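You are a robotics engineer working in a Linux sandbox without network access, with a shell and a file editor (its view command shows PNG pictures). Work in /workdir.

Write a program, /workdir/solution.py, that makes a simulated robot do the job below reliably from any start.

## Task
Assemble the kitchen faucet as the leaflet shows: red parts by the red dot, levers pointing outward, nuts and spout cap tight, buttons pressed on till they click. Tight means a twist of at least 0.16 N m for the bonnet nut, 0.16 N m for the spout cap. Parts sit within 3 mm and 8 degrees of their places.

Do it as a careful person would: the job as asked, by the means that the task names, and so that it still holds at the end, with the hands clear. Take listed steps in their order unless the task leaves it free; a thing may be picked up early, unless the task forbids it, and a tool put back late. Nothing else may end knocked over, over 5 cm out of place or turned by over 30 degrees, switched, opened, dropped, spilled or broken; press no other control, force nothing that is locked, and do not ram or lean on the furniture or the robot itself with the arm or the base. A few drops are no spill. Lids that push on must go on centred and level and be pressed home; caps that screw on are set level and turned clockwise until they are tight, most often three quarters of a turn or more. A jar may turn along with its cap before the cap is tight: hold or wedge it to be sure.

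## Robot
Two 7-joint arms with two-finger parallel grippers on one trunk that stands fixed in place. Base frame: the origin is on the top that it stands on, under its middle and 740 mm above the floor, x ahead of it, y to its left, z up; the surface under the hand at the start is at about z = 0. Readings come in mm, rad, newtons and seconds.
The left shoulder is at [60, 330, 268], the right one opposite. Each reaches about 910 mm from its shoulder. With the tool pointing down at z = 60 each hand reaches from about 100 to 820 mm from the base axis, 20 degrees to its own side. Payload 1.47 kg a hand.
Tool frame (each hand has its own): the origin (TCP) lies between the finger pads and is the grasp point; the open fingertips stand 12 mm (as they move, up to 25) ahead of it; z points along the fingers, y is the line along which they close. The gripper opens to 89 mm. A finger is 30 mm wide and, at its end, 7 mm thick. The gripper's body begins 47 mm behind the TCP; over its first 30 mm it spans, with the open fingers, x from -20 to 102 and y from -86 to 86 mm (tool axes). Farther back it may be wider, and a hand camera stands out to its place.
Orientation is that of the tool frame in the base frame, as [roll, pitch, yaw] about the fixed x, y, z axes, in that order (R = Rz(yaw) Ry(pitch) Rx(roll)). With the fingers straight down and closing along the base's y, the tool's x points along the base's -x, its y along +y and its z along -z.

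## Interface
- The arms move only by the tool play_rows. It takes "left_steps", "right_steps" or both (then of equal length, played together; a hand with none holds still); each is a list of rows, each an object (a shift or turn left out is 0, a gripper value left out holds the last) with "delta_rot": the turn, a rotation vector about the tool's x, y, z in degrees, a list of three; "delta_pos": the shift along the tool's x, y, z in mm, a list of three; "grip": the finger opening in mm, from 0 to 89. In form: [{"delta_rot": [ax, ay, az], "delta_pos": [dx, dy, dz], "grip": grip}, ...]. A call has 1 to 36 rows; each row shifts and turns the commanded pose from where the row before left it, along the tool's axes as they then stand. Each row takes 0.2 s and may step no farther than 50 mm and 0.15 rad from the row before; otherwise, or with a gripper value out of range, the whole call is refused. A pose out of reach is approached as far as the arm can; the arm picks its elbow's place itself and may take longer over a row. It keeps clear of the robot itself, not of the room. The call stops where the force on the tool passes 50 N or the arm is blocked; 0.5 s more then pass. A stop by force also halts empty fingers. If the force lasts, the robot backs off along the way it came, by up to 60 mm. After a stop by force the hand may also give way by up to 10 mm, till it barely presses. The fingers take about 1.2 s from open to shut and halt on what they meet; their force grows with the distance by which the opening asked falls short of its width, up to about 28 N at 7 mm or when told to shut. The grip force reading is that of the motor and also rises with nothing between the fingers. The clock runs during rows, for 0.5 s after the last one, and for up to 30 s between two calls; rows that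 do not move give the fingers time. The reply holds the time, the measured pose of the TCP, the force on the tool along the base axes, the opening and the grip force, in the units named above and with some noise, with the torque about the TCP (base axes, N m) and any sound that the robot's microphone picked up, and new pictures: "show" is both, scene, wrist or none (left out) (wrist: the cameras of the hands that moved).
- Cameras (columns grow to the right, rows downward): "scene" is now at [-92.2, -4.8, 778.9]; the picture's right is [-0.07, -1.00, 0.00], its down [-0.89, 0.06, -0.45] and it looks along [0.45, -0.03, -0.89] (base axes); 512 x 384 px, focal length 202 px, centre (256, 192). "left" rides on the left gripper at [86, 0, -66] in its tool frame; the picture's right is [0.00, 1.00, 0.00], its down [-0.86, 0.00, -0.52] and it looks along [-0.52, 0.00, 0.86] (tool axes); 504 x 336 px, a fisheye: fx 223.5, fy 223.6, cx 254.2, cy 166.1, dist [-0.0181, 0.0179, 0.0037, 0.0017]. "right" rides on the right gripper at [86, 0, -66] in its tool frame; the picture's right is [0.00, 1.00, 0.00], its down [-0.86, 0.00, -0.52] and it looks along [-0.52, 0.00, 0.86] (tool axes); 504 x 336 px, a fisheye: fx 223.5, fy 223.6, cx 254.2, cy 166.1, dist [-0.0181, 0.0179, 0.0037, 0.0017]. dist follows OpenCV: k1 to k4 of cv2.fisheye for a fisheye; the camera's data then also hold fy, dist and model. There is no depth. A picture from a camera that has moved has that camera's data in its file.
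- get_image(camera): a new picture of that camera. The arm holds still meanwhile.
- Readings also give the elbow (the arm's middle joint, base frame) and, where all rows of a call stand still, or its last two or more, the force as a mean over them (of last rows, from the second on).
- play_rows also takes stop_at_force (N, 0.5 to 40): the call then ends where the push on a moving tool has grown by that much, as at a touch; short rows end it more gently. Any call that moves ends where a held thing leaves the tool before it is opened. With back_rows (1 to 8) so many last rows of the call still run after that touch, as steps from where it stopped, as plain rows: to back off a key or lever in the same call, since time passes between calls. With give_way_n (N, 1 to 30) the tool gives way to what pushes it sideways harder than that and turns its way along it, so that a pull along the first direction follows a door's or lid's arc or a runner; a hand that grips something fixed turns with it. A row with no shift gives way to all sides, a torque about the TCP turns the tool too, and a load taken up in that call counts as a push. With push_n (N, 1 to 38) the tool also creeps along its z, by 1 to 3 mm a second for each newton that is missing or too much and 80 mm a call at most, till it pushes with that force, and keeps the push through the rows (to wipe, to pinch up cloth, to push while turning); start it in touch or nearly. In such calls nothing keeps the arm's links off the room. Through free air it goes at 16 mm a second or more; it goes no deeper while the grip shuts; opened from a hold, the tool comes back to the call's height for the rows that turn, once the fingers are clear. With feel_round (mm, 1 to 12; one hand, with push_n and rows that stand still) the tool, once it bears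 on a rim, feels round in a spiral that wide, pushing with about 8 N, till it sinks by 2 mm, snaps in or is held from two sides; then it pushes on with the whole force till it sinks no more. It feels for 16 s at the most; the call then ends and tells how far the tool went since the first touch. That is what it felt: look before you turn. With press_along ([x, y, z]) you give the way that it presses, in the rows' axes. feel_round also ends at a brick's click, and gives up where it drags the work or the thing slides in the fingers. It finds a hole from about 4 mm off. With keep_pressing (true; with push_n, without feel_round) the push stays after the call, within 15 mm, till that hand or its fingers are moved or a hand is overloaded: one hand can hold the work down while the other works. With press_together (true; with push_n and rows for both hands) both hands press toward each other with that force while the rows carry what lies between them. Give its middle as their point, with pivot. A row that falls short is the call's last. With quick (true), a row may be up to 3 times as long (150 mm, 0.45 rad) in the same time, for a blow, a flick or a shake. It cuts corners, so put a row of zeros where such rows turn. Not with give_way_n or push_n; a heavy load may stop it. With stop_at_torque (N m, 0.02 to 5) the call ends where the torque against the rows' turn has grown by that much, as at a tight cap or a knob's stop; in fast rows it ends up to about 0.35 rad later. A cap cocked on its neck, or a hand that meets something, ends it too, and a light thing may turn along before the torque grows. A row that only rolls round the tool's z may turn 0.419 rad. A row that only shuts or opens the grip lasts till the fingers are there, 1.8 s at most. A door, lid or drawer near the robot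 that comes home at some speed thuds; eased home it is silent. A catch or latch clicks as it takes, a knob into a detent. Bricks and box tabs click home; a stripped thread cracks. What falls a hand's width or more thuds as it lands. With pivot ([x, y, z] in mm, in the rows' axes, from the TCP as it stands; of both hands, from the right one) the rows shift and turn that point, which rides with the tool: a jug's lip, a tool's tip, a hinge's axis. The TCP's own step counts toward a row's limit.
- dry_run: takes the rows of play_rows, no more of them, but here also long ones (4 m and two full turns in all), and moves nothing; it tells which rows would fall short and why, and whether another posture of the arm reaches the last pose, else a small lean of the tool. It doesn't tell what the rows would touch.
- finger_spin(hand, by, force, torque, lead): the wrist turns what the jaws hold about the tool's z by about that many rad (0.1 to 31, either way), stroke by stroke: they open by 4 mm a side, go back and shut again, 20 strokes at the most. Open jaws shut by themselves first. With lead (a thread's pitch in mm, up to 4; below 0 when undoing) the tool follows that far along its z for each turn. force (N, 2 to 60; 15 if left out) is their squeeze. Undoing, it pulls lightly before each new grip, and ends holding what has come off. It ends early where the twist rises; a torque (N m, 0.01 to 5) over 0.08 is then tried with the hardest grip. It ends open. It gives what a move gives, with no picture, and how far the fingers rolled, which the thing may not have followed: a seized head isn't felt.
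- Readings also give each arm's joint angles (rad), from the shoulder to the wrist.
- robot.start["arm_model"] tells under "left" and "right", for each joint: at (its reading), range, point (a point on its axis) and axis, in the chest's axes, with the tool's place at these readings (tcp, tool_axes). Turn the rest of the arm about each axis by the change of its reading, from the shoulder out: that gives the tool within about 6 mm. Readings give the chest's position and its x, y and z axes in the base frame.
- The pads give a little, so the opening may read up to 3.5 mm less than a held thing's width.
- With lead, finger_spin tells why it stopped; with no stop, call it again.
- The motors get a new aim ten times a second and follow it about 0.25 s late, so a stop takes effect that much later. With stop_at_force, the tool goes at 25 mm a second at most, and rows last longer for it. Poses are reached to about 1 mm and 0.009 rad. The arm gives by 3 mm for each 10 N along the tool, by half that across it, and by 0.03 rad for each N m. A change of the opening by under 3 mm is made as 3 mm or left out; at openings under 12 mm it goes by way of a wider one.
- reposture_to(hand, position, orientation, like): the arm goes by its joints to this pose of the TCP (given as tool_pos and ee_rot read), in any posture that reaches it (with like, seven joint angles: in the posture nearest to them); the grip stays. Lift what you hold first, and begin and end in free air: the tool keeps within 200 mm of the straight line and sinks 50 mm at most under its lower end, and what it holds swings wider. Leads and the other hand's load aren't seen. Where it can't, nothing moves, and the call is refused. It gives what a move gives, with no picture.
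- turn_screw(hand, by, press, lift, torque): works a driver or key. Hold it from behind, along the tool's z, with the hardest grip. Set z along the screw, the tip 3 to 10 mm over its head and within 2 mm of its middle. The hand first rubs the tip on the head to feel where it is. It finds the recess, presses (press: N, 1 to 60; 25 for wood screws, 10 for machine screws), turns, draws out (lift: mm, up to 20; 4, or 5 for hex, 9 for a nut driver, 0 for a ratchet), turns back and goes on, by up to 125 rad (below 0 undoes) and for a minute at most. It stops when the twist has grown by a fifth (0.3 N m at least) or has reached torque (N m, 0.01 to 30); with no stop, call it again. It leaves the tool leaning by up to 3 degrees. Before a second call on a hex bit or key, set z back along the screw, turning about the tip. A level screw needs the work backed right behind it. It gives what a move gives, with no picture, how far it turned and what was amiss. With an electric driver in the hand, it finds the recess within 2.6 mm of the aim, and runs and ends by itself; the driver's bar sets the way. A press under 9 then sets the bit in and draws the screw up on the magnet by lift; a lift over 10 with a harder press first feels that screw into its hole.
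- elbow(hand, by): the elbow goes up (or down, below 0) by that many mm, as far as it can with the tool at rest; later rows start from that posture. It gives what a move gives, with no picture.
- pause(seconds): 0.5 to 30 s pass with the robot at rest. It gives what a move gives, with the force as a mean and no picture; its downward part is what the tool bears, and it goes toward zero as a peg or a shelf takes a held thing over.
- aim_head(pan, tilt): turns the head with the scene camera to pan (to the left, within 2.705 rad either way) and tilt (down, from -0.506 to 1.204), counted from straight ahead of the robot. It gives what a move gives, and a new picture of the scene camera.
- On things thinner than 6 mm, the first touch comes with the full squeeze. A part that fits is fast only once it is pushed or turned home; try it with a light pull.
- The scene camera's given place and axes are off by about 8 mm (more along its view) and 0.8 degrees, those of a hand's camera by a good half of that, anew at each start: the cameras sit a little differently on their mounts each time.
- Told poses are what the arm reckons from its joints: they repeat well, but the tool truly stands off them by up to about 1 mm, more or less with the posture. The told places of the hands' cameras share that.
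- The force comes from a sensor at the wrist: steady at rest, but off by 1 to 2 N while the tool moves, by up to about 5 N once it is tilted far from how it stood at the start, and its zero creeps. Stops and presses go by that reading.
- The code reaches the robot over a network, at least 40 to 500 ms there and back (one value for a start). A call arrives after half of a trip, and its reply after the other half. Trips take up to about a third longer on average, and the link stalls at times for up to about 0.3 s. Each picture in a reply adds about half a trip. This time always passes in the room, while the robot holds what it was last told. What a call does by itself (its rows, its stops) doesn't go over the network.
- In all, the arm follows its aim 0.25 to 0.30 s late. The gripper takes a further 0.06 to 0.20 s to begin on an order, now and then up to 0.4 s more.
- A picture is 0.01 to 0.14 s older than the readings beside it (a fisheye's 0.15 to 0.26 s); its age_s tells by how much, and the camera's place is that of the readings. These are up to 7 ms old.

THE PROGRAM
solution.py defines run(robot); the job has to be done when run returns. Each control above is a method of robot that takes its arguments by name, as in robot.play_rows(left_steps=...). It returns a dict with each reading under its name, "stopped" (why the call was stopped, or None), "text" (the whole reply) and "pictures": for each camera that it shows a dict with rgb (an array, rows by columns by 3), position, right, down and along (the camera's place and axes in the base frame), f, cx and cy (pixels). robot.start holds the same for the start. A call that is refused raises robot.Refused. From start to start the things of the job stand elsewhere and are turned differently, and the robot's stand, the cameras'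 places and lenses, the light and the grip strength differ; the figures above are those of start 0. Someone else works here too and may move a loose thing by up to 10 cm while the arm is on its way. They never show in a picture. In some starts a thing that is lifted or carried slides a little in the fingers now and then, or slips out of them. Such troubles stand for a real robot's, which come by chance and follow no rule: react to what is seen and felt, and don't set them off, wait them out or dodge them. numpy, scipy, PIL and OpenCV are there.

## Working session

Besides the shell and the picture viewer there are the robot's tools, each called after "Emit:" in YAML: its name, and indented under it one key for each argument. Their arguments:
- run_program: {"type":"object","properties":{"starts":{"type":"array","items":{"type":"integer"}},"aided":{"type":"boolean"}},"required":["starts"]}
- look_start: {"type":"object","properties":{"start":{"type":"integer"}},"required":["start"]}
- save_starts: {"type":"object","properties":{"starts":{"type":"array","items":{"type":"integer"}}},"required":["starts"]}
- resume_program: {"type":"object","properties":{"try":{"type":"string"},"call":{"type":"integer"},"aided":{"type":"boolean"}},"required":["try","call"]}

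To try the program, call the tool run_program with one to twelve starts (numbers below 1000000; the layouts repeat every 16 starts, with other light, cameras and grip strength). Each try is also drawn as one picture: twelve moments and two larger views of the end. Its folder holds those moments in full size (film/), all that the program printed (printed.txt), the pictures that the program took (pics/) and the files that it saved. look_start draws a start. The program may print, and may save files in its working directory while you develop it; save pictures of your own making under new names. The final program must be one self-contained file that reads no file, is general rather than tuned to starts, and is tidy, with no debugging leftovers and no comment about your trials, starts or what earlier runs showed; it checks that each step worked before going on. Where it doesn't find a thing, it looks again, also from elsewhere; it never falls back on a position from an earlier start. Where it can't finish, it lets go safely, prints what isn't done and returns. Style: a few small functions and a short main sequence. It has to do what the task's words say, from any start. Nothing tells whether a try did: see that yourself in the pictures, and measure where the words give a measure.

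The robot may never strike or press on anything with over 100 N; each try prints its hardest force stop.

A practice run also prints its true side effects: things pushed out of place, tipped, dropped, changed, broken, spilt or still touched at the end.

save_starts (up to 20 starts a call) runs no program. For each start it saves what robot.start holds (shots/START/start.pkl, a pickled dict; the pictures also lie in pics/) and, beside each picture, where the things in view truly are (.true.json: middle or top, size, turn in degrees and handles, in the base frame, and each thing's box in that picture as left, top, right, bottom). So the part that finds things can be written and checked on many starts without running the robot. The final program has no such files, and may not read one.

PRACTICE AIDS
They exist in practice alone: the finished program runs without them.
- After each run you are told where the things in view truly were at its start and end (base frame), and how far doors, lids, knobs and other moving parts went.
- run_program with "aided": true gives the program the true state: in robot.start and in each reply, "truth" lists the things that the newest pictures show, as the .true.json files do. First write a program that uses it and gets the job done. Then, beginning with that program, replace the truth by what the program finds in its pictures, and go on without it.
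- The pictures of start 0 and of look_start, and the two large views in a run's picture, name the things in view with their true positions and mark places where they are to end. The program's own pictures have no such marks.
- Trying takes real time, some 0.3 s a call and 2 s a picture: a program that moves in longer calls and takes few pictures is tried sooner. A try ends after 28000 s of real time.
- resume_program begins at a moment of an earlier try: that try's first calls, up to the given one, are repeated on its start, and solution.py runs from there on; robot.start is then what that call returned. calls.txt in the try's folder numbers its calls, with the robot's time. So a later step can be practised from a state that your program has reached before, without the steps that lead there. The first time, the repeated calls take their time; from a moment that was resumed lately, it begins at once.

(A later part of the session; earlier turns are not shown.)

```bash
cd /workdir/dev; cat p6_*.py p7_*.py
```

```text
# ---------------------------------------------------------------- the bench: what stands where

LOOKOUTS = (330, -55), (480, -30), (300, -5), (440, 5), (480, 35), (320, 35), (350, 62)
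TABLE = (-20, -720), (720, 720)
FLOORS = 0, 13, 46.4, 62.3


class Thing:
    """Something on the table, with the views that it was found in."""

    def __init__(self, shape, pose, kind=None, views=()):
        self.shape, self.pose, self.kind, self.views = shape, pose, kind, list(views)

    @property
    def middle(self):
        return place_of(self.pose, self.shape.middle)

    @property
    def points(self):
        return apply(self.pose, self.shape.points)

    @property
    def faces(self):
        return apply(self.pose, self.shape.faces)


class Bench:
    """The arms and all that is known about the table.

    todo: the steps still to be done.
    unsure: the parts that have been handled since they were last seen.
    tried: the grasps that have been tried in the present step.
    """

    def __init__(self, robot):
        self.robot, self.arms = robot, (Arm(robot, 'right'), Arm(robot, 'left'))
        self.trunk, self.faucet, self.red_side = Thing(TRUNK, np.eye(4)), None, 0
        self.fixtures, self.parts, self.views, self.surveys = [], [], [], 0
        self.todo, self.unsure, self.tried = list(STEPS), [], []

    def things(self, *but):
        return [t for t in (self.trunk, self.faucet, *self.fixtures, *self.parts) if t and t not in but]

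    def points(self, *but):
        return np.concatenate([t.points for t in self.things(*but)])

    def faces(self, near, *but):
        """The triangles of the things that may hide what lies at a point."""
        return [t.faces for t in self.things(*but) if norm(t.points[:, :2] - near[:2], axis=1).min() < 150]

    def seat(self, kind, side=0):
        """Where a part belongs, in the faucet's frame."""
        side *= self.red_side
        return shift(0, side * SOCKET_Y, kind.seated) @ turn(z={SPOUT: 180, LEVER: 90 * side}.get(kind, 0))

    def missing(self):
        """A kind for each part that is still needed and has not been found."""
        kinds = [kind for kind, _ in self.todo]
        for part in self.parts:
            kinds.remove(part.kind)
        return kinds

    def travel(self, arm, goal, opening=None):
        """Takes the hand to the goal with the other arm out of the way; tells whether there was a way."""
        self.clear_way_for(arm)
        way = route(arm, goal, arm.boxes(max(arm.gap, opening or 0)), self.points())
        if way and not (arm.play(way, grip=opening) and arm.miss(goal) < 15):
            raise Trouble(f'the {arm.side} arm did not get there: {arm.reply["stopped"]}')
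        return bool(way)

    def clear_way_for(self, arm):
        self.park(self.arms[arm is self.arms[0]])

    def park(self, arm):
        goal = arm.unpolar(85 * arm.outward, 370, 340, 0, 0, 180)
        if arm.miss(goal) > 30:
            way = route(arm, goal, arm.boxes(arm.gap), self.points())
            arm.play(way or line(arm.pose, shift(z=60) @ arm.pose) + arm.arc(shift(z=60) @ arm.pose, goal))

    def survey(self):
        """Pictures of the whole table from above, from other places each time."""
        self.views, aside = [], (0, -1, 1)[self.surveys % 3]
        self.surveys += 1
        for arm, (radius, bearing) in product(self.arms, LOOKOUTS):
            eye = arm.base @ turn(z=-arm.outward * (bearing + 12 * aside)) @ shift(radius, 0, 350)
            if self.travel(arm, eye @ turn(z=180 + 35 * aside) @ turn(y=20) @ DOWN @ shift(*-MOUNT[:3, 3]), opening=89):
                self.views.append(arm.look())

    def peek(self, arm, point, height, roll):
        """Takes a picture with the hand over a point; tells whether it could get there."""
        bearing, radius = arm.polar(shift(*point))[:2]
        T = arm.unpolar(bearing, np.clip(radius, 240, 650), height, 0, 0, roll)
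        there = arm.strain(T) < np.inf and clearance(T, hand_boxes(89), self.points()) > 20 and self.travel(arm, T, 89)
        if there:
            self.views.append(arm.look())
        return there

    def look_around(self, point):
        """Pictures of one place, from close by and from three sides."""
        self.views, arms = [], sorted(self.arms, key=lambda arm: abs(arm.polar(shift(*point))[1] - 400))
        for roll in 70, 180, 290:
            any(self.peek(arm, point, height, roll) for arm in arms for height in (130, 175, 220))

    def rate(self, thing):
        """The merit and the tint of a thing in its views."""
        others = self.faces(thing.middle, thing)
        return np.array([judge(thing.shape, thing.pose, thing.views, others) for judge in (merit, tint)])

    def sightings(self, shape, peaks, least, tries, kind=None, seat=None):
        """The things of that shape that the views bear out at some of the peaks, the best first."""
        taken, found, checked = cKDTree(self.points(*self.fixtures)), [], []
        bearers = cKDTree(self.points())
        for _, T in sorted(peaks, key=lambda peak: -peak[0]):
            points, middle = apply(T, shape.points[::5]), place_of(T, shape.middle)
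            foot = points[:, 2].min()
            borne = foot < 5 or bearers.query(points[points[:, 2] < foot + 5])[0].min() < 7
            free = np.mean(taken.query(points[points[:, 2] > foot + 5])[0] < 4) < 0.2
            seated = seat is not None and norm(T[:2, 3] - seat[:2, 3]) < 4 and foot > seat[2, 3] - 1
            if (borne and free or seated) and sum(norm(middle[:2] - c[:2]) < 20 for c in checked) < 8:
                standing = foot < 1 and lean_of(T[:3, 2]) < 1 and kind is not SPOUT
                views = nearest_views(self.views, middle, 5)
                T = refine(shape, T, views, [3, 3, 0, 0, 0, 3] if standing else [3, 3, 3, 6, 6, 4], others=self.faces(middle))
                thing = Thing(shape, T, kind, views)
                rating = self.rate(thing)
                if all(rating > least):
                    found.append((rating[0] + 0.05 * standing, thing))
                checked.append(middle)
                if len(checked) == tries:
                    break
        return [thing for _, thing in sorted(found, key=lambda f: -f[0])]

    def find_faucet(self):
        """Finds the faucet, and by it how the cameras truly sit on the hands."""
        for _, T in Overhead(self.views, *TABLE).peaks(FAUCET, [turn(z=yaw) for yaw in range(-90, 90, 3)], 1):
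            T = calibrate(self.views, T)
            if merit(FAUCET, T, nearest_views(self.views, T[:3, 3], 5)) > 0.45:
                self.faucet = Thing(FAUCET, T)
                return
        raise Trouble('the faucet is not to be seen')

    def study_faucet(self):
        """Looks at the faucet closely with each hand: to calibrate the cameras finely, and to find the red dot."""
        for arm, (roll, y) in product(self.arms[::-1], ((60, 50), (140, -50), (220, 50), (300, -50))):
            self.peek(arm, place_of(self.faucet.pose, [0, y, 0]), 175, roll)
        pose = calibrate(self.views, self.faucet.pose)

        def redness(guess):
            dot = place_of(pose @ turn(z=guess[0]), np.multiply(DOT, [1, guess[1], 1]))
            rgb = np.array([sample(v.rgb, v.project(np.eye(4), dot[None]))[0] for v in nearest_views(self.views, dot, 5)])
            return np.median(rgb[:, 0] / (rgb[:, 1] + 10))

        yaw, self.red_side = max(product((0, 180), (1, -1)), key=redness)
        self.faucet.pose = pose @ turn(z=yaw)

    def find_fixtures(self):
        self.fixtures = []
        overhead = Overhead(self.views, *TABLE, blind=[self.faucet.faces, self.trunk.faces])
        for shape in LEAFLET, RACK, STAND:
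            peaks = overhead.peaks(shape, [turn(z=yaw) for yaw in range(-44, 45, 2)])
            self.fixtures += self.sightings(shape, peaks, (0.4, 0.3), tries=5)[:1]

    def find_parts(self):
        """Brings the list of parts up to date with a survey; what does not stand upright is looked for from close by."""
        for part in list(self.parts):
            part.views = nearest_views(self.views, part.middle, 5)
            if self.rate(part)[0] < 0.75 * part.kind.least[0]:
                self.parts.remove(part)
        overhead = Overhead(self.views, *TABLE, blind=[t.faces for t in self.things(*self.parts) if t.shape not in (RACK, STAND)])
        for kind in sorted(self.missing(), key=lambda kind: (kind in CARTRIDGES.values(), kind is CAP, -kind.least[0])):
            rests = kind.rests(kind.upright, (0, 10) if kind is SPOUT else (0,))
            peaks = [peak for turns in rests for peak in overhead.peaks(kind.shape, turns)]
            self.parts += self.sightings(kind.shape, peaks, kind.least, 6 + 2 * len(rests), kind)[:1]
        for kind, point in [(kind, point) for kind in set(self.missing()) for point in self.leads(kind)]:
            if kind in self.missing():
                self.search_near(kind, point)

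    def search(self, kind, low, high, share, seat=None):
        """The sightings of a part in a patch of the table, however it lies; share is how clearly it has to show."""
        overhead = Overhead(self.views, low, high, blind=[t.faces for t in self.things() if t.shape in (TRUNK, LEAFLET)])
        rests = kind.rests(kind.upright + kind.fallen, FLOORS) + kind.rests([np.eye(4)], np.arange(kind.seated, kind.gate, 10))
        peaks = [peak for turns in rests for peak in overhead.peaks(kind.shape, turns, 15)]
        return self.sightings(kind.shape, peaks, np.multiply(kind.least, share), 32, kind, seat)

    def leads(self, kind):
        """The likeliest few places of a part that the survey does not show clearly."""
        places = []
        for thing in self.search(kind, *TABLE, 0.4):
            if all(norm(thing.middle - place) > 90 for place in places):
                places.append(thing.middle)
        return places[:3]

    def search_near(self, kind, point, seat=None):
        """Looks for a part around a point; tells whether it is there."""
        self.look_around(point)
        found = self.search(kind, point[:2] - 160, point[:2] + 160, 0.8, seat)
        self.parts += found[:1]
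        return bool(found)

    def locate(self, kind, seat):
        """The loose part of that kind that is nearest to the seat; first looks for whatever has got lost."""
        lost = False
        while self.unsure:
            part = self.unsure[-1]
            self.parts = [other for other in self.parts if other is not part]
            lost |= not self.search_near(part.kind, part.middle, seat if part.kind is kind else None)
            self.unsure.pop()
        for attempt in range(3):
            if lost and not attempt or all(part.kind is not kind for part in self.parts):
                self.survey()
                self.find_fixtures()
                self.find_parts()
        parts = [part for part in self.parts if part.kind is kind]
        if not parts:
            raise Hopeless(f'no {kind.name} is to be seen')
        return min(parts, key=lambda part: norm(part.middle - seat[:3, 3]))
# ---------------------------------------------------------------- taking a part

Grasp = namedtuple('Grasp', 'arm handle square grip opening')  # grip: the tool's pose in the part's frame


def seatings(kind, seat):
    """The poses in which a part of that kind sits right."""
    return [seat @ turn(z=yaw) for yaw in range(0, 360, kind.period or 15)]


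def repeats(earlier, arm, tool):
    """How many of the earlier tool poses, each with its arm, are much like this one."""
    return sum(a is arm and norm(T[:2, 3] - tool[:2, 3]) < 40 and norm(untwist(inv(T) @ tool)[3:]) < 17 for a, T in earlier)


def effort(bench, part, seat, grasp):
    """What it costs to come at the part from that side, and to go on to the seat or to stand it up."""
    arm, kind, tool = grasp.arm, part.kind, part.pose @ grasp.grip
    cost = arm.strain(tool) + 10 * repeats(bench.tried, arm, tool)
    if grasp.square:
        return cost + min(20, *(arm.strain(T @ grasp.grip) for T in seatings(kind, seat)[::1 if kind.period else 3]))
    return cost + 25 + kind.handles.index(grasp.handle) + lean_of(-(kind.rest @ grasp.grip)[:3, 2]) / 5


def grips(kind, grasp):
    """The grasp's grip, shifted so that the pads get hold of the handle in various ways; each with a cost."""
    (low, high), width = grasp.handle.band, grasp.handle.width
    x, _, z = apply(inv(grasp.grip) @ grasp.handle.at, np.linspace([0, 0, low], [0, 0, high], 10)).T
    for aside, depth in product(range(-18, 19, 3), z.max() + np.array([0] if grasp.square else range(-6, 9, 2))):
        contact = (high - low) * np.clip(np.minimum(14.5 - abs(x + aside), depth + 2 - z) / 4, 0, 1).mean()
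        grip = grasp.grip @ shift(-aside, 0, depth - fingertip(width))
        if contact >= 3:
            drop = np.clip(1.5 - lowest(kind.rest @ grip, hand_boxes(width)), 0, 10)
            yield abs(aside) / (2 if grasp.square else 6) + max(0, 7 - contact) + drop, grip


def room_for(part, grip, width, points):
    """The room that the fingers have on their way in, and the best opening for it."""
    tool, found = part.pose @ grip, [(0, 0)]
    for opening in width + 18, width + 9:
        boxes = hand_boxes(opening)
        boxes[:, 0, 2] -= 60
        if lowest(tool, boxes) > 1 and clearance(grip, boxes, part.shape.points) > 0.2:
            room = min(clearance(T, boxes, points) for T in (tool, shift(z=20) @ tool))
            found.append((min(room, (opening - width) / 2), opening))
    return max(found)


def worked_out(bench, part, grasp):
    """The best grip of that direction for which there is room, as (cost, grasp); None if there is none."""
    width, points, found = grasp.handle.width, bench.points(part), []
    points = points[norm(points - part.middle, axis=1) < 400]
    possible = ((cost, grip) for cost, grip in sorted(grips(part.kind, grasp), key=lambda f: f[0])
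                if lowest(part.pose @ grip, hand_boxes(width)) > 1
                and clearance(grip, hand_boxes(width + 4), part.shape.points) > 0.2)
    for cost, grip in islice(possible, 11):
        room, opening = room_for(part, grip, width, points)
        if room > 1.5:
            found.append((cost + 1.5 * max(0, 7 - room), grasp._replace(grip=grip, opening=opening)))
    if found:
        cost, grasp = min(found, key=lambda f: f[0])
        eye = (hover(part.pose @ grasp.grip, width) @ MOUNT)[:3, 3]
        faces = np.concatenate([part.faces[:0], *bench.faces(part.middle, part)])
        return cost + 8 * hidden(eye, part.points[::20], faces).mean(), grasp
    return None


def grasps(bench, part, seat):
    """The ways to take the part, the best first. A square one holds it as it can be fitted."""
    queue = []
    for handle in part.kind.handles:
        for yaw, lean, arm in product(handle.yaws, range(-180, 180, 10), bench.arms):
            grip = handle.at @ shift(z=np.mean(handle.band)) @ turn(z=yaw) @ turn(y=lean) @ DOWN
            if (part.pose @ grip)[2, 2] < -0.45:
                grasp = Grasp(arm, handle, lean == 0 and handle is part.kind.handles[0], grip, None)
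                heappush(queue, (effort(bench, part, seat, grasp), len(queue), grasp))
    while queue and queue[0][0] < np.inf:
        cost, index, grasp = heappop(queue)
        if grasp.opening:
            yield grasp
        elif found := worked_out(bench, part, grasp):
            heappush(queue, (cost + found[0], index, found[1]))


def approach(bench, part, seat):
    """Brings an open hand over the part; returns the grasp that it is set for."""
    refused = []
    for grasp in grasps(bench, part, seat):
        arm, tool = grasp.arm, part.pose @ grasp.grip
        over = hover(tool, grasp.handle.width)
        if len(refused) == 40:
            break
        if not repeats(refused, arm, tool):
            bench.clear_way_for(arm)
            if arm.reaches(arm.arc(arm.pose, shift(z=80) @ over) + [over, tool]) and bench.travel(arm, over, grasp.opening):
                bench.tried.append((arm, tool))
                return grasp
            refused.append((arm, tool))
    raise Trouble(f'no way to take the {part.kind.name}')


def sight(bench, arm, part):
    """Looks at the part from close by, and corrects its pose; tells whether it was about where it was thought to be."""
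    kind, T, view, others = part.kind, part.pose, arm.look(), bench.faces(part.middle, part)
    tilted = kind is SPOUT or lean_of(T[:3, 2]) > 10
    if tilted:
        T = refine(kind.shape, T, [view] + part.views, [2, 2, 2, 3, 3, 2], others=others)
    T = seek(kind.shape, T, [view], [3, 3, 0, 0, 0, 2 if tilted else 4 * (kind.period in (60, 360))], others=others)
    if kind.period == 180 and not tilted:
        yaws = np.arange(0, 180, 10)
        wave = [merit(kind.shape, T @ turn(z=yaw), [view], others) for yaw in yaws] @ np.exp(4j * np.radians(yaws))
        T = T @ turn(z=np.angle(wave, deg=True) / 4)
    if merit(kind.shape, T, [view], others) < 0.55 * kind.least[0] or tint(kind.shape, T, [view], others) < 0.7 * kind.least[1]:
        raise Trouble(f'the {kind.name} is not where it was')
    change, part.pose = untwist(inv(part.pose) @ T), T
    return norm(change[:3]) < 5 and norm(change[3:]) < 10


def close_on(arm, kind, width, square=True):
    """Shuts the fingers; where they catch a part with flats by its corners, tries again a little further round."""
    start, way = arm.pose, np.sign(arm.polar(arm.pose)[5] - 180)
    arm.grip(0)
    for angle in (22, -22, 45) if square and kind.period in (60, 180) else ():
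        if width + 1 < arm.gap < width * 1.15 + 4:
            arm.grip(width + 14)
            arm.move(start @ turn(z=way * angle))
            arm.grip(0)
    if abs(arm.gap - width + 1) > (2.8 if square else 5):
        raise Trouble(f'the fingers have no proper hold on the {kind.name}')


def take(bench, part, seat):
    """Shuts a hand on the part; returns the grasp."""
    bench.unsure.append(part)
    for _ in range(3):
        grasp = approach(bench, part, seat)
        if sight(bench, grasp.arm, part):
            break
        bench.tried.pop()
    arm, tool = grasp.arm, part.pose @ grasp.grip
    arm.move(hover(tool, grasp.handle.width) @ shift(z=12))
    for _ in range(3):
        if arm.miss(tool) > 1.5:
            arm.move(tool, 5, stop_at_force=8)
    if arm.miss(tool) > 3:
        raise Trouble(f'the fingers did not get round the {part.kind.name}')
    off = (inv(arm.pose) @ tool)[:3, 3]
    close_on(arm, part.kind, grasp.handle.width, grasp.square)
    bench.parts.remove(part)
    arm.load, arm.held, arm.held_gap = part, shift(off[0], 0, off[2]) @ inv(grasp.grip), arm.gap
    return grasp


def check_hold(arm, view):
    """Corrects the held part's pose in the tool frame by a picture; it may have slid."""
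    shape, T, yaw = arm.load.shape, view.tool @ arm.held, 1.5 * (arm.load.kind is LEVER)
    pinch = view.tool @ shift(z=fingertip(arm.gap) - 5)
    steady = refine(shape, T, [view], [0.8, 0.2, 0.2, 0, 0.5, yaw], pinch, reaches=(2.5, 2, 1.5))
    slid = seek(shape, T, [view], [5, 0, 5, 0, 6, yaw], pinch)
    arm.held = inv(view.tool) @ (slid if merit(shape, slid, [view]) > merit(shape, steady, [view]) + 0.07 else steady)


def lift(arm):
    """Raises the part that the hand has shut on, and sees how it is held."""
    up = shift(z=20) @ arm.pose
    arm.play(line(arm.pose, up, 15) + line(up, up @ shift(z=-25), 15))
    view, shape = arm.look(), arm.load.shape
    if arm.load.kind.period == 180:
        arm.held = max((arm.held, arm.held @ turn(z=90)), key=lambda T: merit(shape, view.tool @ T, [view]))
    check_hold(arm, view)


def set_down_poses(arm):
    """Tool poses that stand the held part on the table at the origin, or come near to that; each with a cost."""
    upright = arm.load.kind.rest @ inv(arm.held)
    hinge = unit(np.cross(upright[:3, 2], [0, 0, -1]))
    for tilt in np.arange(0, lean_of(-upright[:3, 2]) + 1, 8):
        tool = resting(arm.load.shape, turn(*hinge * tilt) @ arm.load.kind.rest) @ inv(arm.held)
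        drop = max(0, 1.5 - min(lowest(tool, hand_boxes(gap)) for gap in (arm.gap, arm.gap + 14)))
        if drop < 12 and lean_of(-tool[:3, 2]) < 62:
            yield tilt / 2 + drop, shift(z=drop) @ tool


def free_spots(bench, arm):
    """Tool poses that set the held part down within easy reach and clear of the finished faucet, the best first."""
    faucet, points, found = bench.faucet.pose, bench.points(), []
    around = cKDTree(np.concatenate([points, apply(faucet @ bench.seat(SPOUT), SPOUT.shape.points)])[:, :2])
    for cost, tool in islice(set_down_poses(arm), 3):
        for radius, bearing, yaw in product((280, 350, 420, 490), range(-60, 61, 10), range(0, 360, 30)):
            T = arm.base @ turn(z=bearing) @ shift(radius) @ turn(z=yaw) @ tool
            part = apply(T @ arm.held, arm.load.shape.points[::30])[:, :2]
            room, away = around.query(part)[0].min(), abs(part - faucet[:2, 3]).max(0)
            if room > 40 and all(away < (260, 520)):
                found.append((cost + arm.strain(T) + max(0, 90 - room) / 4 + norm(away) / 100 + arm.miss(T) / 150, T))
    boxes = arm.boxes(arm.gap + 14)
    return (T for cost, T in sorted(found, key=lambda f: f[0]) if cost < np.inf and clearance(T, boxes, points) > 25)


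def put_down(bench, arm):
    """Lowers the held part onto a free spot, or else where the hand is."""
    any(bench.travel(arm, shift(z=40) @ T) for T in islice(free_spots(bench, arm), 30))
    hand = min(lowest(arm.pose, hand_boxes(gap)) for gap in (arm.gap, arm.gap + 14))
    arm.move(shift(z=-min(arm.load.points[:, 2].min() + 2, hand - 1.5)) @ arm.pose, 3, stop_at_force=5)


def let_go(bench):
    """Empties the hands, and draws them back from a part that they were at."""
    for arm in bench.arms:
        if arm.load:
            put_down(bench, arm)
        if arm.load or bench.unsure and arm.pose[2, 3] < 200:
            arm.release()
            arm.move(hover(arm.pose, arm.gap), 15)


def obstacle(bench, part, seat):
    """A loose part that has to be moved first, because it hems the part in or the spout would stand over it."""
    def best(thing):
        return next(grasps(bench, thing, seat), None)

    others = sorted((p for p in bench.parts if p is not part), key=lambda p: norm(p.middle - part.middle))
    if not best(part):
        others = [p for p in others if norm(p.middle - part.middle) < 150]
    elif part.kind is SPOUT:
        pose, part.pose = part.pose, seat
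        others = [p for p in others if norm(p.middle - part.middle) < 250 and not getattr(best(p), 'square', False)]
        part.pose = pose
    else:
        return None
    return next(filter(best, others), None)
```

```bash
cd /workdir/dev; cat p8_*.py; cat suffix.py hooks.py state.py exper.py; cat lg
```

```text
# ---------------------------------------------------------------- fitting a part

TWISTS = 0.25, 0.25, 0.21, 0.18
PITCH, THREAD = 1.6, 4.3
ATTEMPTS = 12


def sits(part, seat):
    off = inv(seat) @ part.pose
    return (norm(off[:2, 3]) < 3 and -THREAD - 3 < off[2, 3] < 2.5 and lean_of(off[:3, 2]) < 10
            and (part.kind.period != 360 or abs(heading(off[:, 0])) < 10))


def faucet_in(bench, views, others=()):
    """The faucet's pose as these very views show it."""
    return refine(bench.faucet.shape, bench.faucet.pose, views, [1.5, 1.5, 0.7, 0, 0, 0.2], others=others)


def aim(bench, arm, seat):
    """Lines the held part up over its seat by sight; returns the tool's pose at the seat."""
    kind = arm.load.kind
    for _ in range(4):
        view = arm.look()
        check_hold(arm, view)
        goal = faucet_in(bench, [view], [arm.load.faces]) @ seat @ inv(arm.held)
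        over = shift(z=kind.clear - kind.seated) @ goal
        error = untwist(inv(arm.pose) @ over)
        if norm(error[:2]) < 0.6 and norm(error[3:]) < 1:
            break
        arm.move(over)
    return goal


def lower(arm, goal):
    """Lets the part down onto its seat, feeling for the way in where it catches; tells whether it got there."""
    kind = arm.load.kind
    short = 4.5 * (kind is RING)
    gate, end = shift(z=kind.gate - kind.seated + 4) @ goal, shift(z=short or -2.5) @ goal
    if arm.move(gate, 5, stop_at_force=6):
        arm.move(end, 2.5, stop_at_force=6)
    for _ in range(2):
        if arm.pose[2, 3] - goal[2, 3] > short + 2.2:
            arm.play([arm.pose] * 3, push_n=8, feel_round=4)
    return arm.pose[2, 3] - goal[2, 3] <= short + 2.2


def insert(bench, arm, seat):
    """Carries the held part to the faucet and sets it in its seat."""
    kind, points = arm.load.kind, bench.points(bench.faucet)

    def tool(T):
        return bench.faucet.pose @ T @ inv(arm.held)

    def cost(T):
        return arm.strain(tool(T)) + abs(arm.polar(tool(T))[5] - 290) / 5 * (kind in (NUT, CAP))

    for seat in sorted(seatings(kind, seat), key=cost):
        if (cost(seat) < np.inf and clearance(tool(seat), hand_boxes(kind.width + 14), points) > 8
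                and bench.travel(arm, shift(z=kind.clear - kind.seated) @ tool(seat))):
            break
    else:
        raise Trouble(f'no way to bring the {kind.name} to its seat')
    for _ in range(3):
        goal = aim(bench, arm, seat)
        if lower(arm, goal):
            return
        arm.move(shift(z=kind.clear - kind.seated + goal[2, 3] - arm.pose[2, 3]) @ arm.pose, 10)
    raise Trouble(f'the {kind.name} does not go in')


def plumb(arm, axis, height):
    """The tool pointing straight down along a vertical axis, and turned about it as it is now."""
    return shift(*axis[:2], height) @ turn(z=heading(-arm.pose[:3, 0])) @ DOWN


def roll(arm, angle, lead=0.0, **options):
    """Turns the hand about its own axis, clockwise from above, following a thread of that lead."""
    count = int(abs(angle) / 23.5) + 1
    step = shift(z=lead * angle / 360 / count) @ turn(z=angle / count)
    return arm.play([arm.pose @ np.linalg.matrix_power(step, i + 1) for i in range(count)], **options)


def press(arm, top, opening, force):
    """Presses on a part's top with the fingertips; returns how far above that point they came to rest."""
    touch = plumb(arm, top, top[2] + fingertip(opening))
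    arm.move(shift(z=9) @ touch)
    arm.grip(opening)
    arm.move(shift(z=-3 - 0.35 * force) @ touch, 1, stop_at_force=force)
    height = arm.pose[2, 3] - touch[2, 3]
    arm.move(shift(z=9) @ touch)
    return height


def screw(arm, kind, top):
    """Runs the nut or cap down its thread in long strokes, tightens it, and feels that it has come right down."""
    def regrip(angle):
        arm.release()
        roll(arm, angle)
        arm.move(plumb(arm, top, arm.pose[2, 3]))
        close_on(arm, kind, kind.width)

    if norm(arm.pose[:2, 3] - top[:2]) > 2 or lean_of(-arm.pose[:3, 2]) > 2:
        regrip(0)
    left = 990
    while left > 0:
        stroke = min(left, arm.polar(arm.pose)[5] - 45)
        left = left - stroke if roll(arm, stroke, PITCH, stop_at_torque=0.1) else 0
        regrip(-60 * ((315 - arm.polar(arm.pose)[5]) // 60))
    for torque in TWISTS:
        arm.call('finger_spin', hand=arm.side, by=4.0, force=60, torque=torque, lead=PITCH)
        if 'rose to the torque' in (arm.reply['stopped'] or ''):
            break
    else:
        raise Trouble(f'the {kind.name} does not get tight')
    if abs(press(arm, top, 20 * (kind is NUT), 4)) > 2.5:
        raise Trouble(f'the {kind.name} has not come down its thread')


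def click(arm, kind, top):
    """Lets the button go and presses it home."""
    arm.release()
    for force in 30, 40, 40:
        press(arm, top, 0, force)
        if arm.snapped:
            return
    raise Trouble(f'the {kind.name} does not click')


def inspect(bench, arm, kind, seat):
    """Lets go, rises, and makes sure by sight that the part is in its seat; returns its pose on the faucet."""
    arm.release()
    arm.move(shift(z=max(30, kind.clear + 30 - arm.pose[2, 3])) @ arm.pose, 15)
    arm.grip(70)
    views, droop = [arm.look()], 4 * (kind.period == 360)
    for again in False, True:
        if again:
            bench.look_around(place_of(bench.faucet.pose, seat[:3, 3]))
            views += bench.views
        faucet = faucet_in(bench, views)
        others, spread = [apply(faucet, bench.faucet.shape.faces)], [0.4, 0.4, 0.7, 0, droop / 2, {60: 15, 360: 3}.get(kind.period, 0)]
        T = seek(kind.shape, faucet @ seat @ turn(y=droop), views, spread, faucet @ seat, others)
        if merit(kind.shape, T, views, others) > 0.3:
            return inv(faucet) @ T
    raise Trouble(f'the {kind.name} is not in its seat')


def centre_spout(bench, arm):
    """Swivels the spout straight, by closing the fingers loosely on its nose where that belongs."""
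    nose = bench.faucet.pose @ bench.seat(SPOUT) @ shift(150, 0, 90)
    for tool in sorted((nose @ turn(z=yaw) @ DOWN for yaw in (0, 180)), key=arm.strain):
        if bench.travel(arm, shift(z=40) @ tool, opening=80):
            if arm.move(tool, 5, stop_at_force=8):
                arm.grip(25)
                arm.grip(60)
            arm.move(shift(z=40) @ tool)
            return


def fit(bench):
    """One try at the next step; tells whether it is done. A part that cannot be fitted as it is held stays in the hand."""
    kind, seat = bench.todo[0][0], bench.seat(*bench.todo[0])
    place = bench.faucet.pose @ seat
    part = bench.locate(kind, place)
    grasp = take(bench, obstacle(bench, part, place) or part, place)
    arm, ready = grasp.arm, grasp.square and grasp.arm.load is part
    if not (ready and sits(part, place)):
        lift(arm)
        if not ready or lean_of(-arm.held[:3, 2]) > 10:
            return False
        insert(bench, arm, seat)
    seat = shift(z=-THREAD if kind in (NUT, CAP) else -(kind in BUTTONS.values())) @ seat
    top = np.r_[part.pose[:2, 3], seat[2, 3] + kind.shape.points[:, 2].max()]
    if kind in (NUT, CAP):
        screw(arm, kind, top)
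    if kind in BUTTONS.values():
        click(arm, kind, top)
    pose = inspect(bench, arm, kind, seat)
    if kind is CAP:
        centre_spout(bench, arm)
    bench.faucet.shape = bench.faucet.shape.joined(kind.shape, pose)
    bench.unsure.remove(part)
    return True


# ---------------------------------------------------------------- the job


def explore(bench):
    bench.survey()
    bench.find_faucet()
    bench.find_fixtures()
    bench.study_faucet()
    bench.find_parts()
    return True


def withdraw(bench):
    for arm in bench.arms:
        bench.park(arm)
    return True


def persist(bench, action):
    """Tries an action, with empty hands each time, until it works out; tells whether it did."""
    bench.tried = []
    for arm in bench.arms:
        arm.snapped = False
    for _ in range(ATTEMPTS):
        try:
            let_go(bench)
            if action(bench):
                return True
        except Hopeless as trouble:
            print(trouble)
            break
        except (Trouble, bench.robot.Refused) as trouble:
            print(trouble)
    return False


def assemble(bench):
    while bench.todo and persist(bench, fit):
        print('fitted:', bench.todo.pop(0)[0].name)


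def run(robot):
    bench = Bench(robot)
    if persist(bench, explore):
        assemble(bench)
    persist(bench, withdraw)
    if bench.todo:
        print('not done:', ', '.join(kind.name for kind, _ in bench.todo))


# ======================================================================== dev harness
import pickle as _pk, time as _tm, sys as _sys, traceback as _tb, os as _os, resource as _rs
np.set_printoptions(precision=1, suppress=True, linewidth=220)
_LOG = None
_TAP = None


def log(*a):
    if _LOG:
        print(*a, file=_LOG, flush=True)


class _Tap:
    def __init__(s, robot):
        s.r, s.start, s.Refused, s.n, s.last, s.truth = robot, robot.start, robot.Refused, 0, robot.start, {}
        s.rec = open('rec.pkl', 'wb')
        s.keep('start', {}, robot.start)

    def keep(s, name, kw, rep):
        r = dict(rep)
        r['pictures'] = {k: {**p, 'rgb': cv2.imencode('.png', p['rgb'])[1]} for k, p in rep.get('pictures', {}).items() if k != 'scene' or s.n}
        _pk.dump((name, kw, r), s.rec); s.rec.flush()

    def __getattr__(s, name):
        def call(**kw):
            f, names = _sys._getframe(1), []
            while f:
                if f.f_code.co_name not in ('call', 'play', '<genexpr>', 'wrapped', 'run', '_run', '<module>', '<listcomp>', '<lambda>', '_tagged_look', '_resume', 'assemble') and 'solution' in f.f_code.co_filename + 'solution' * (f.f_globals is globals()): names.append(f.f_code.co_name)
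                f = f.f_back
            try:
                rep = getattr(s.r, name)(**kw)
            except s.Refused as e:
                log('REFUSED', name, e); _pk.dump((name, kw, str(e)), s.rec); raise
            s.n += 1
            s.keep(name, kw, rep)
            side = kw.get('hand') or ('left' if 'left_steps' in kw else 'right')
            opts = {k: v for k, v in kw.items() if 'steps' not in k and k != 'hand'}
            where = '>'.join(names[:3][::-1])
            if name == 'dry_run':
                if 'every row is in reach' not in rep['text']: log(f'   #{s.n} dry {side[0]} {where}: {rep["text"][:260]!r}')
                return rep
            s.last = rep
            if side + '_tool_pos' not in rep:
                log(f'#{s.n} {name} {opts}'); return rep
            extra = [l for l in rep['text'].split('\n') if not l.startswith(('left_', 'right_', 'time_s', 'chest', 'head pan', 'left joints', 'right joints')) and l.strip()]
            rows = kw.get(side + '_steps', [])
            e = rep[side + '_ee_rot']
            log(f'#{s.n} t={rep["time_s"]:.0f} {side[0].upper()} {where} {name if name != "play_rows" else len(rows)} {opts or ""} p={np.array(rep[side + "_tool_pos"])} yaw={np.degrees(e[2]):.0f} '
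                f'F={np.array(rep[side + "_ft_force"])} Tz={rep[side + "_torque"][2]} g={rep[side + "_finger_gap"]}', ' | '.join(extra)[:330])
            return rep
        return call


def _truth(name, near):
    name = {'red': 'hot', 'blue': 'cold'}.get(name.split()[0], '') + ' ' + name.split()[-1]
    T = [t for t in _TAP.last.get('truth', []) if all(w in t['name'] for w in name.split())]
    if not T:
        return ''
    t = min(T, key=lambda t: norm(np.array(t['centre']) - near))
    return f'truth {t["centre"]} yaw {t.get("yaw")} tilt {t.get("tilt")} err {near - t["centre"]}'


def _say(kind, T):
    m = place_of(T, kind.shape.middle)
    return f'{kind.name} at {m} yaw {heading(T[:3, 0]):.0f} lean {lean_of(T[:3, 2]):.0f} ' + _truth(kind.name, m)


def _wrap(owner, name, after=None, before=None):
    space = globals() if owner is None else None
    if (space is not None and name not in space) or (space is None and not hasattr(owner, name)):
        return
    f = space[name] if space is not None else getattr(owner, name)

    def wrapped(*a, **k):
        t = _tm.process_time()
        if before: before(*a, **k)
        r = f(*a, **k)
        try:
            log(f'  = {name} [{_tm.process_time() - t:.1f}s]', after(r, *a, **k) if after else '')
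        except Exception as e:
            log('  = ', name, 'log failed', repr(e))
        return r
    if space is not None: space[name] = wrapped
    else: setattr(owner, name, wrapped)


exec(open('/workdir/dev/state.py').read())
exec(open('/workdir/dev/hooks.py').read())
exec(open('/workdir/dev/exper.py').read())
_run = run


def run(robot):
    global _LOG, _TAP
    _LOG = open('log.txt', 'w')
    _TAP = _Tap(robot)
    try:
        if robot.start['time_s'] > 1:
            _resume(_TAP)
        else:
            (_experiment() or _run)(_TAP)
    except Exception:
        log(_tb.format_exc()); print(_tb.format_exc()[-900:])
    print('cpu', round(_tm.process_time()), 'mem', _rs.getrusage(0).ru_maxrss // 1024, 'calls', _TAP.n)
def _parts(b): return ''.join('\n      ' + _say(p.kind, p.pose) for p in b.parts)
_wrap(Bench, 'find_faucet', lambda r, b: f'{untwist(b.faucet.pose)}')
_wrap(Bench, 'study_faucet', lambda r, b: f'{untwist(b.faucet.pose)} red {b.red_side} mounts {[untwist(a.mount) for a in b.arms]}')
_wrap(Bench, 'find_fixtures', lambda r, b: f'{[untwist(f.pose)[[0, 1, 5]] for f in b.fixtures]}')
_wrap(Bench, 'find_parts', lambda r, b: f'missing {[k.name for k in b.missing()]}' + _parts(b))
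_wrap(Bench, 'search', lambda r, b, kind, lo, hi, share, seat=None: f'{kind.name} {lo} {hi} views {len(b.views)}' + ''.join(f'\n      {np.round(b.rate(t), 2).tolist()} ' + _say(kind, t.pose) for t in r[:4]))
_wrap(None, 'obstacle', lambda r, b, p, s: r and _say(r.kind, r.pose))
_wrap(None, 'approach', lambda r, b, p, s: f'{r.arm.side} square {r.square} handle {p.kind.handles.index(r.handle)} open {r.opening} polar {r.arm.polar(p.pose @ r.grip)} part in tool {inv(r.grip)[:3, 3]} lean {lean_of(-r.grip[:3, 2]):.0f}')
_wrap(None, 'sight', lambda r, b, arm, p: _say(p.kind, p.pose) + f' merit {merit(p.shape, p.pose, [arm.view], b.faces(p.middle, p)):.2f}')
_held = []
_wrap(None, 'check_hold', lambda r, arm, view: f'held {arm.held[:3, 3]} lean {lean_of(-arm.held[:3, 2]):.1f} moved {untwist(inv(_held.pop()) @ arm.held)} merit {merit(arm.load.shape, view.tool @ arm.held, [view]):.2f} ' + _say(arm.load.kind, view.tool @ arm.held), before=lambda arm, view: _held.append(arm.held))
_wrap(None, 'aim', lambda r, b, arm, seat: f'goal {r[:3, 3]} part {place_of(r @ arm.held, np.zeros(3))}')
_wrap(None, 'lower', lambda r, arm, goal: f'{r} above goal {arm.pose[:3, 3] - goal[:3, 3]}')
_wrap(None, 'press', lambda r, arm, top, o, f: f'height {r:.1f}')
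_wrap(None, 'put_down', lambda r, b, arm: f'{_say(arm.load.kind, arm.load.pose)} foot {arm.load.points[:, 2].min():.1f} polar {arm.polar(arm.pose)}')
def _insp(r, b, arm, kind, seat):
    F = faucet_in(b, [arm.view])
    return f'off seat {untwist(inv(seat) @ r)} merit {merit(kind.shape, F @ r, [arm.view], [apply(F, b.faucet.shape.faces)]):.2f} ' + _say(kind, b.faucet.pose @ r)
_wrap(None, 'inspect', _insp)
def _spout(b, arm, tag):
    arm.look(); log('   ', tag, [(t['name'], t['centre'], t['yaw'], t['tilt']) for t in _TAP.last.get('truth', []) if 'spout' in t['name']])
_wrap(None, 'centre_spout', lambda r, b, arm: _spout(b, arm, 'after'), before=lambda b, arm: _spout(b, arm, 'before'))
_wrap(None, 'fit', before=lambda b: (log('======== FIT', b.todo[0][0].name, 'after call', _TAP.n), _dump(b)))
_look = Arm.look
def _tagged_look(arm, *a, **k):
    v = _look(arm, *a, **k); v.source = (_os.getcwd(), _TAP.n); return v
Arm.look = _tagged_look
_print = print
def print(*a):
    log('!!' if not str(a[0]).startswith('fitted') else '>>', *a)
    if not str(a[0]).startswith('fitted'): _print(f'#{_TAP.n}', *a)
import io as _io, glob as _gl, pickle as _pk, os as _os
def _consts():
    C = dict(FAUCET=FAUCET, RACK=RACK, STAND=STAND, LEAFLET=LEAFLET, TRUNK=TRUNK)
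    for k, _ in STEPS: C[k.name] = k; C[k.name + '.shape'] = k.shape
    return C


def _dump(bench):
    names = {id(v): k for k, v in _consts().items()}
    def th(t): return None if t is None else (names.get(id(t.shape)) or vars(t.shape), t.pose, t.kind and t.kind.name, {'views': [v.source for v in t.views]})
    st = dict(time=_TAP.last['time_s'], n=_TAP.n, step=[len(STEPS) - len(bench.todo)], mounts={a.side: a.mount for a in bench.arms}, bias={a.side: a.bias for a in bench.arms},
              faucet=th(bench.faucet), fixtures=[th(t) for t in bench.fixtures], parts=[th(t) for t in bench.parts], views=[v.source for v in bench.views],
              red=bench.red_side, unsure=[th(t) for t in bench.unsure if t not in bench.parts], doubt=[bench.parts.index(t) for t in bench.unsure if t in bench.parts])
    _pk.dump(st, open(f'state_{_TAP.n}.pkl', 'wb'))


def _records(folder, cache={}):
    if folder not in cache:
        out, f = [], open(folder + '/rec.pkl', 'rb')
        while True:
            try: e = _pk.load(f)
            except Exception: break
            if not isinstance(e[2], str): out.append(e)
        cache[folder] = out
    return cache[folder]


def _view(source, mounts):
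    r = _records(source[0])[source[1]][2]
    h, p = [(h, p) for h, p in r['pictures'].items() if h != 'scene'][0]
    v = View({**p, 'rgb': cv2.imdecode(p['rgb'], 1)}, mounts[h], r[h + '_finger_gap'])
    v.source, v.hand, v.reply, v.n = source, h, r, source[1]
    return v


def _load(path, robot):
    st, C = _pk.load(open(path, 'rb')), _consts()
    bench = Bench(robot); cache = {}
    def view(s):
        if s not in cache: cache[s] = _view(s, {a.side: a.mount for a in bench.arms})
        return cache[s]
    def th(t):
        if isinstance(t[0], str): shape = C[t[0]]
        else: shape = Shape.__new__(Shape); vars(shape).update(t[0])
        return Thing(shape, t[1], t[2] and C[t[2]], [view(s) for s in t[3].get('views', [])])
    for a in bench.arms:
        a.mount[:], a.bias = st['mounts'][a.side], st['bias'][a.side]
        a.read({**robot.start, 'pictures': {}})
    bench.faucet, bench.fixtures, bench.parts = th(st['faucet']), [th(t) for t in st['fixtures']], [th(t) for t in st['parts']]
    bench.views = [view(s) for s in st['views']]
    bench.red_side, bench.todo = st.get('red', 1), list(STEPS[(st['step'] or [0])[0]:])
    bench.unsure = [th(t) for t in st.get('unsure', [])] + [bench.parts[i] for i in st.get('doubt', [])]
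    return bench, st


def _resume(robot):
    path = open('/workdir/dev/resume.txt').read().strip()
    bench, st = _load(path, robot)
    log('resumed', path, st['time'], robot.start['time_s'])
    exec(open('/workdir/dev/resumed.py').read(), globals(), dict(bench=bench))
def _startno(): return int(_os.getcwd().split('start')[-1])


def _experiment():
    return None
#!/bin/bash
# usage: lg run start [grep -v pattern]
cat /workdir/runs/$1_start$2/log.txt | grep -v -E "survey>|>park|study_faucet>" | cut -c1-${3:-230}
```

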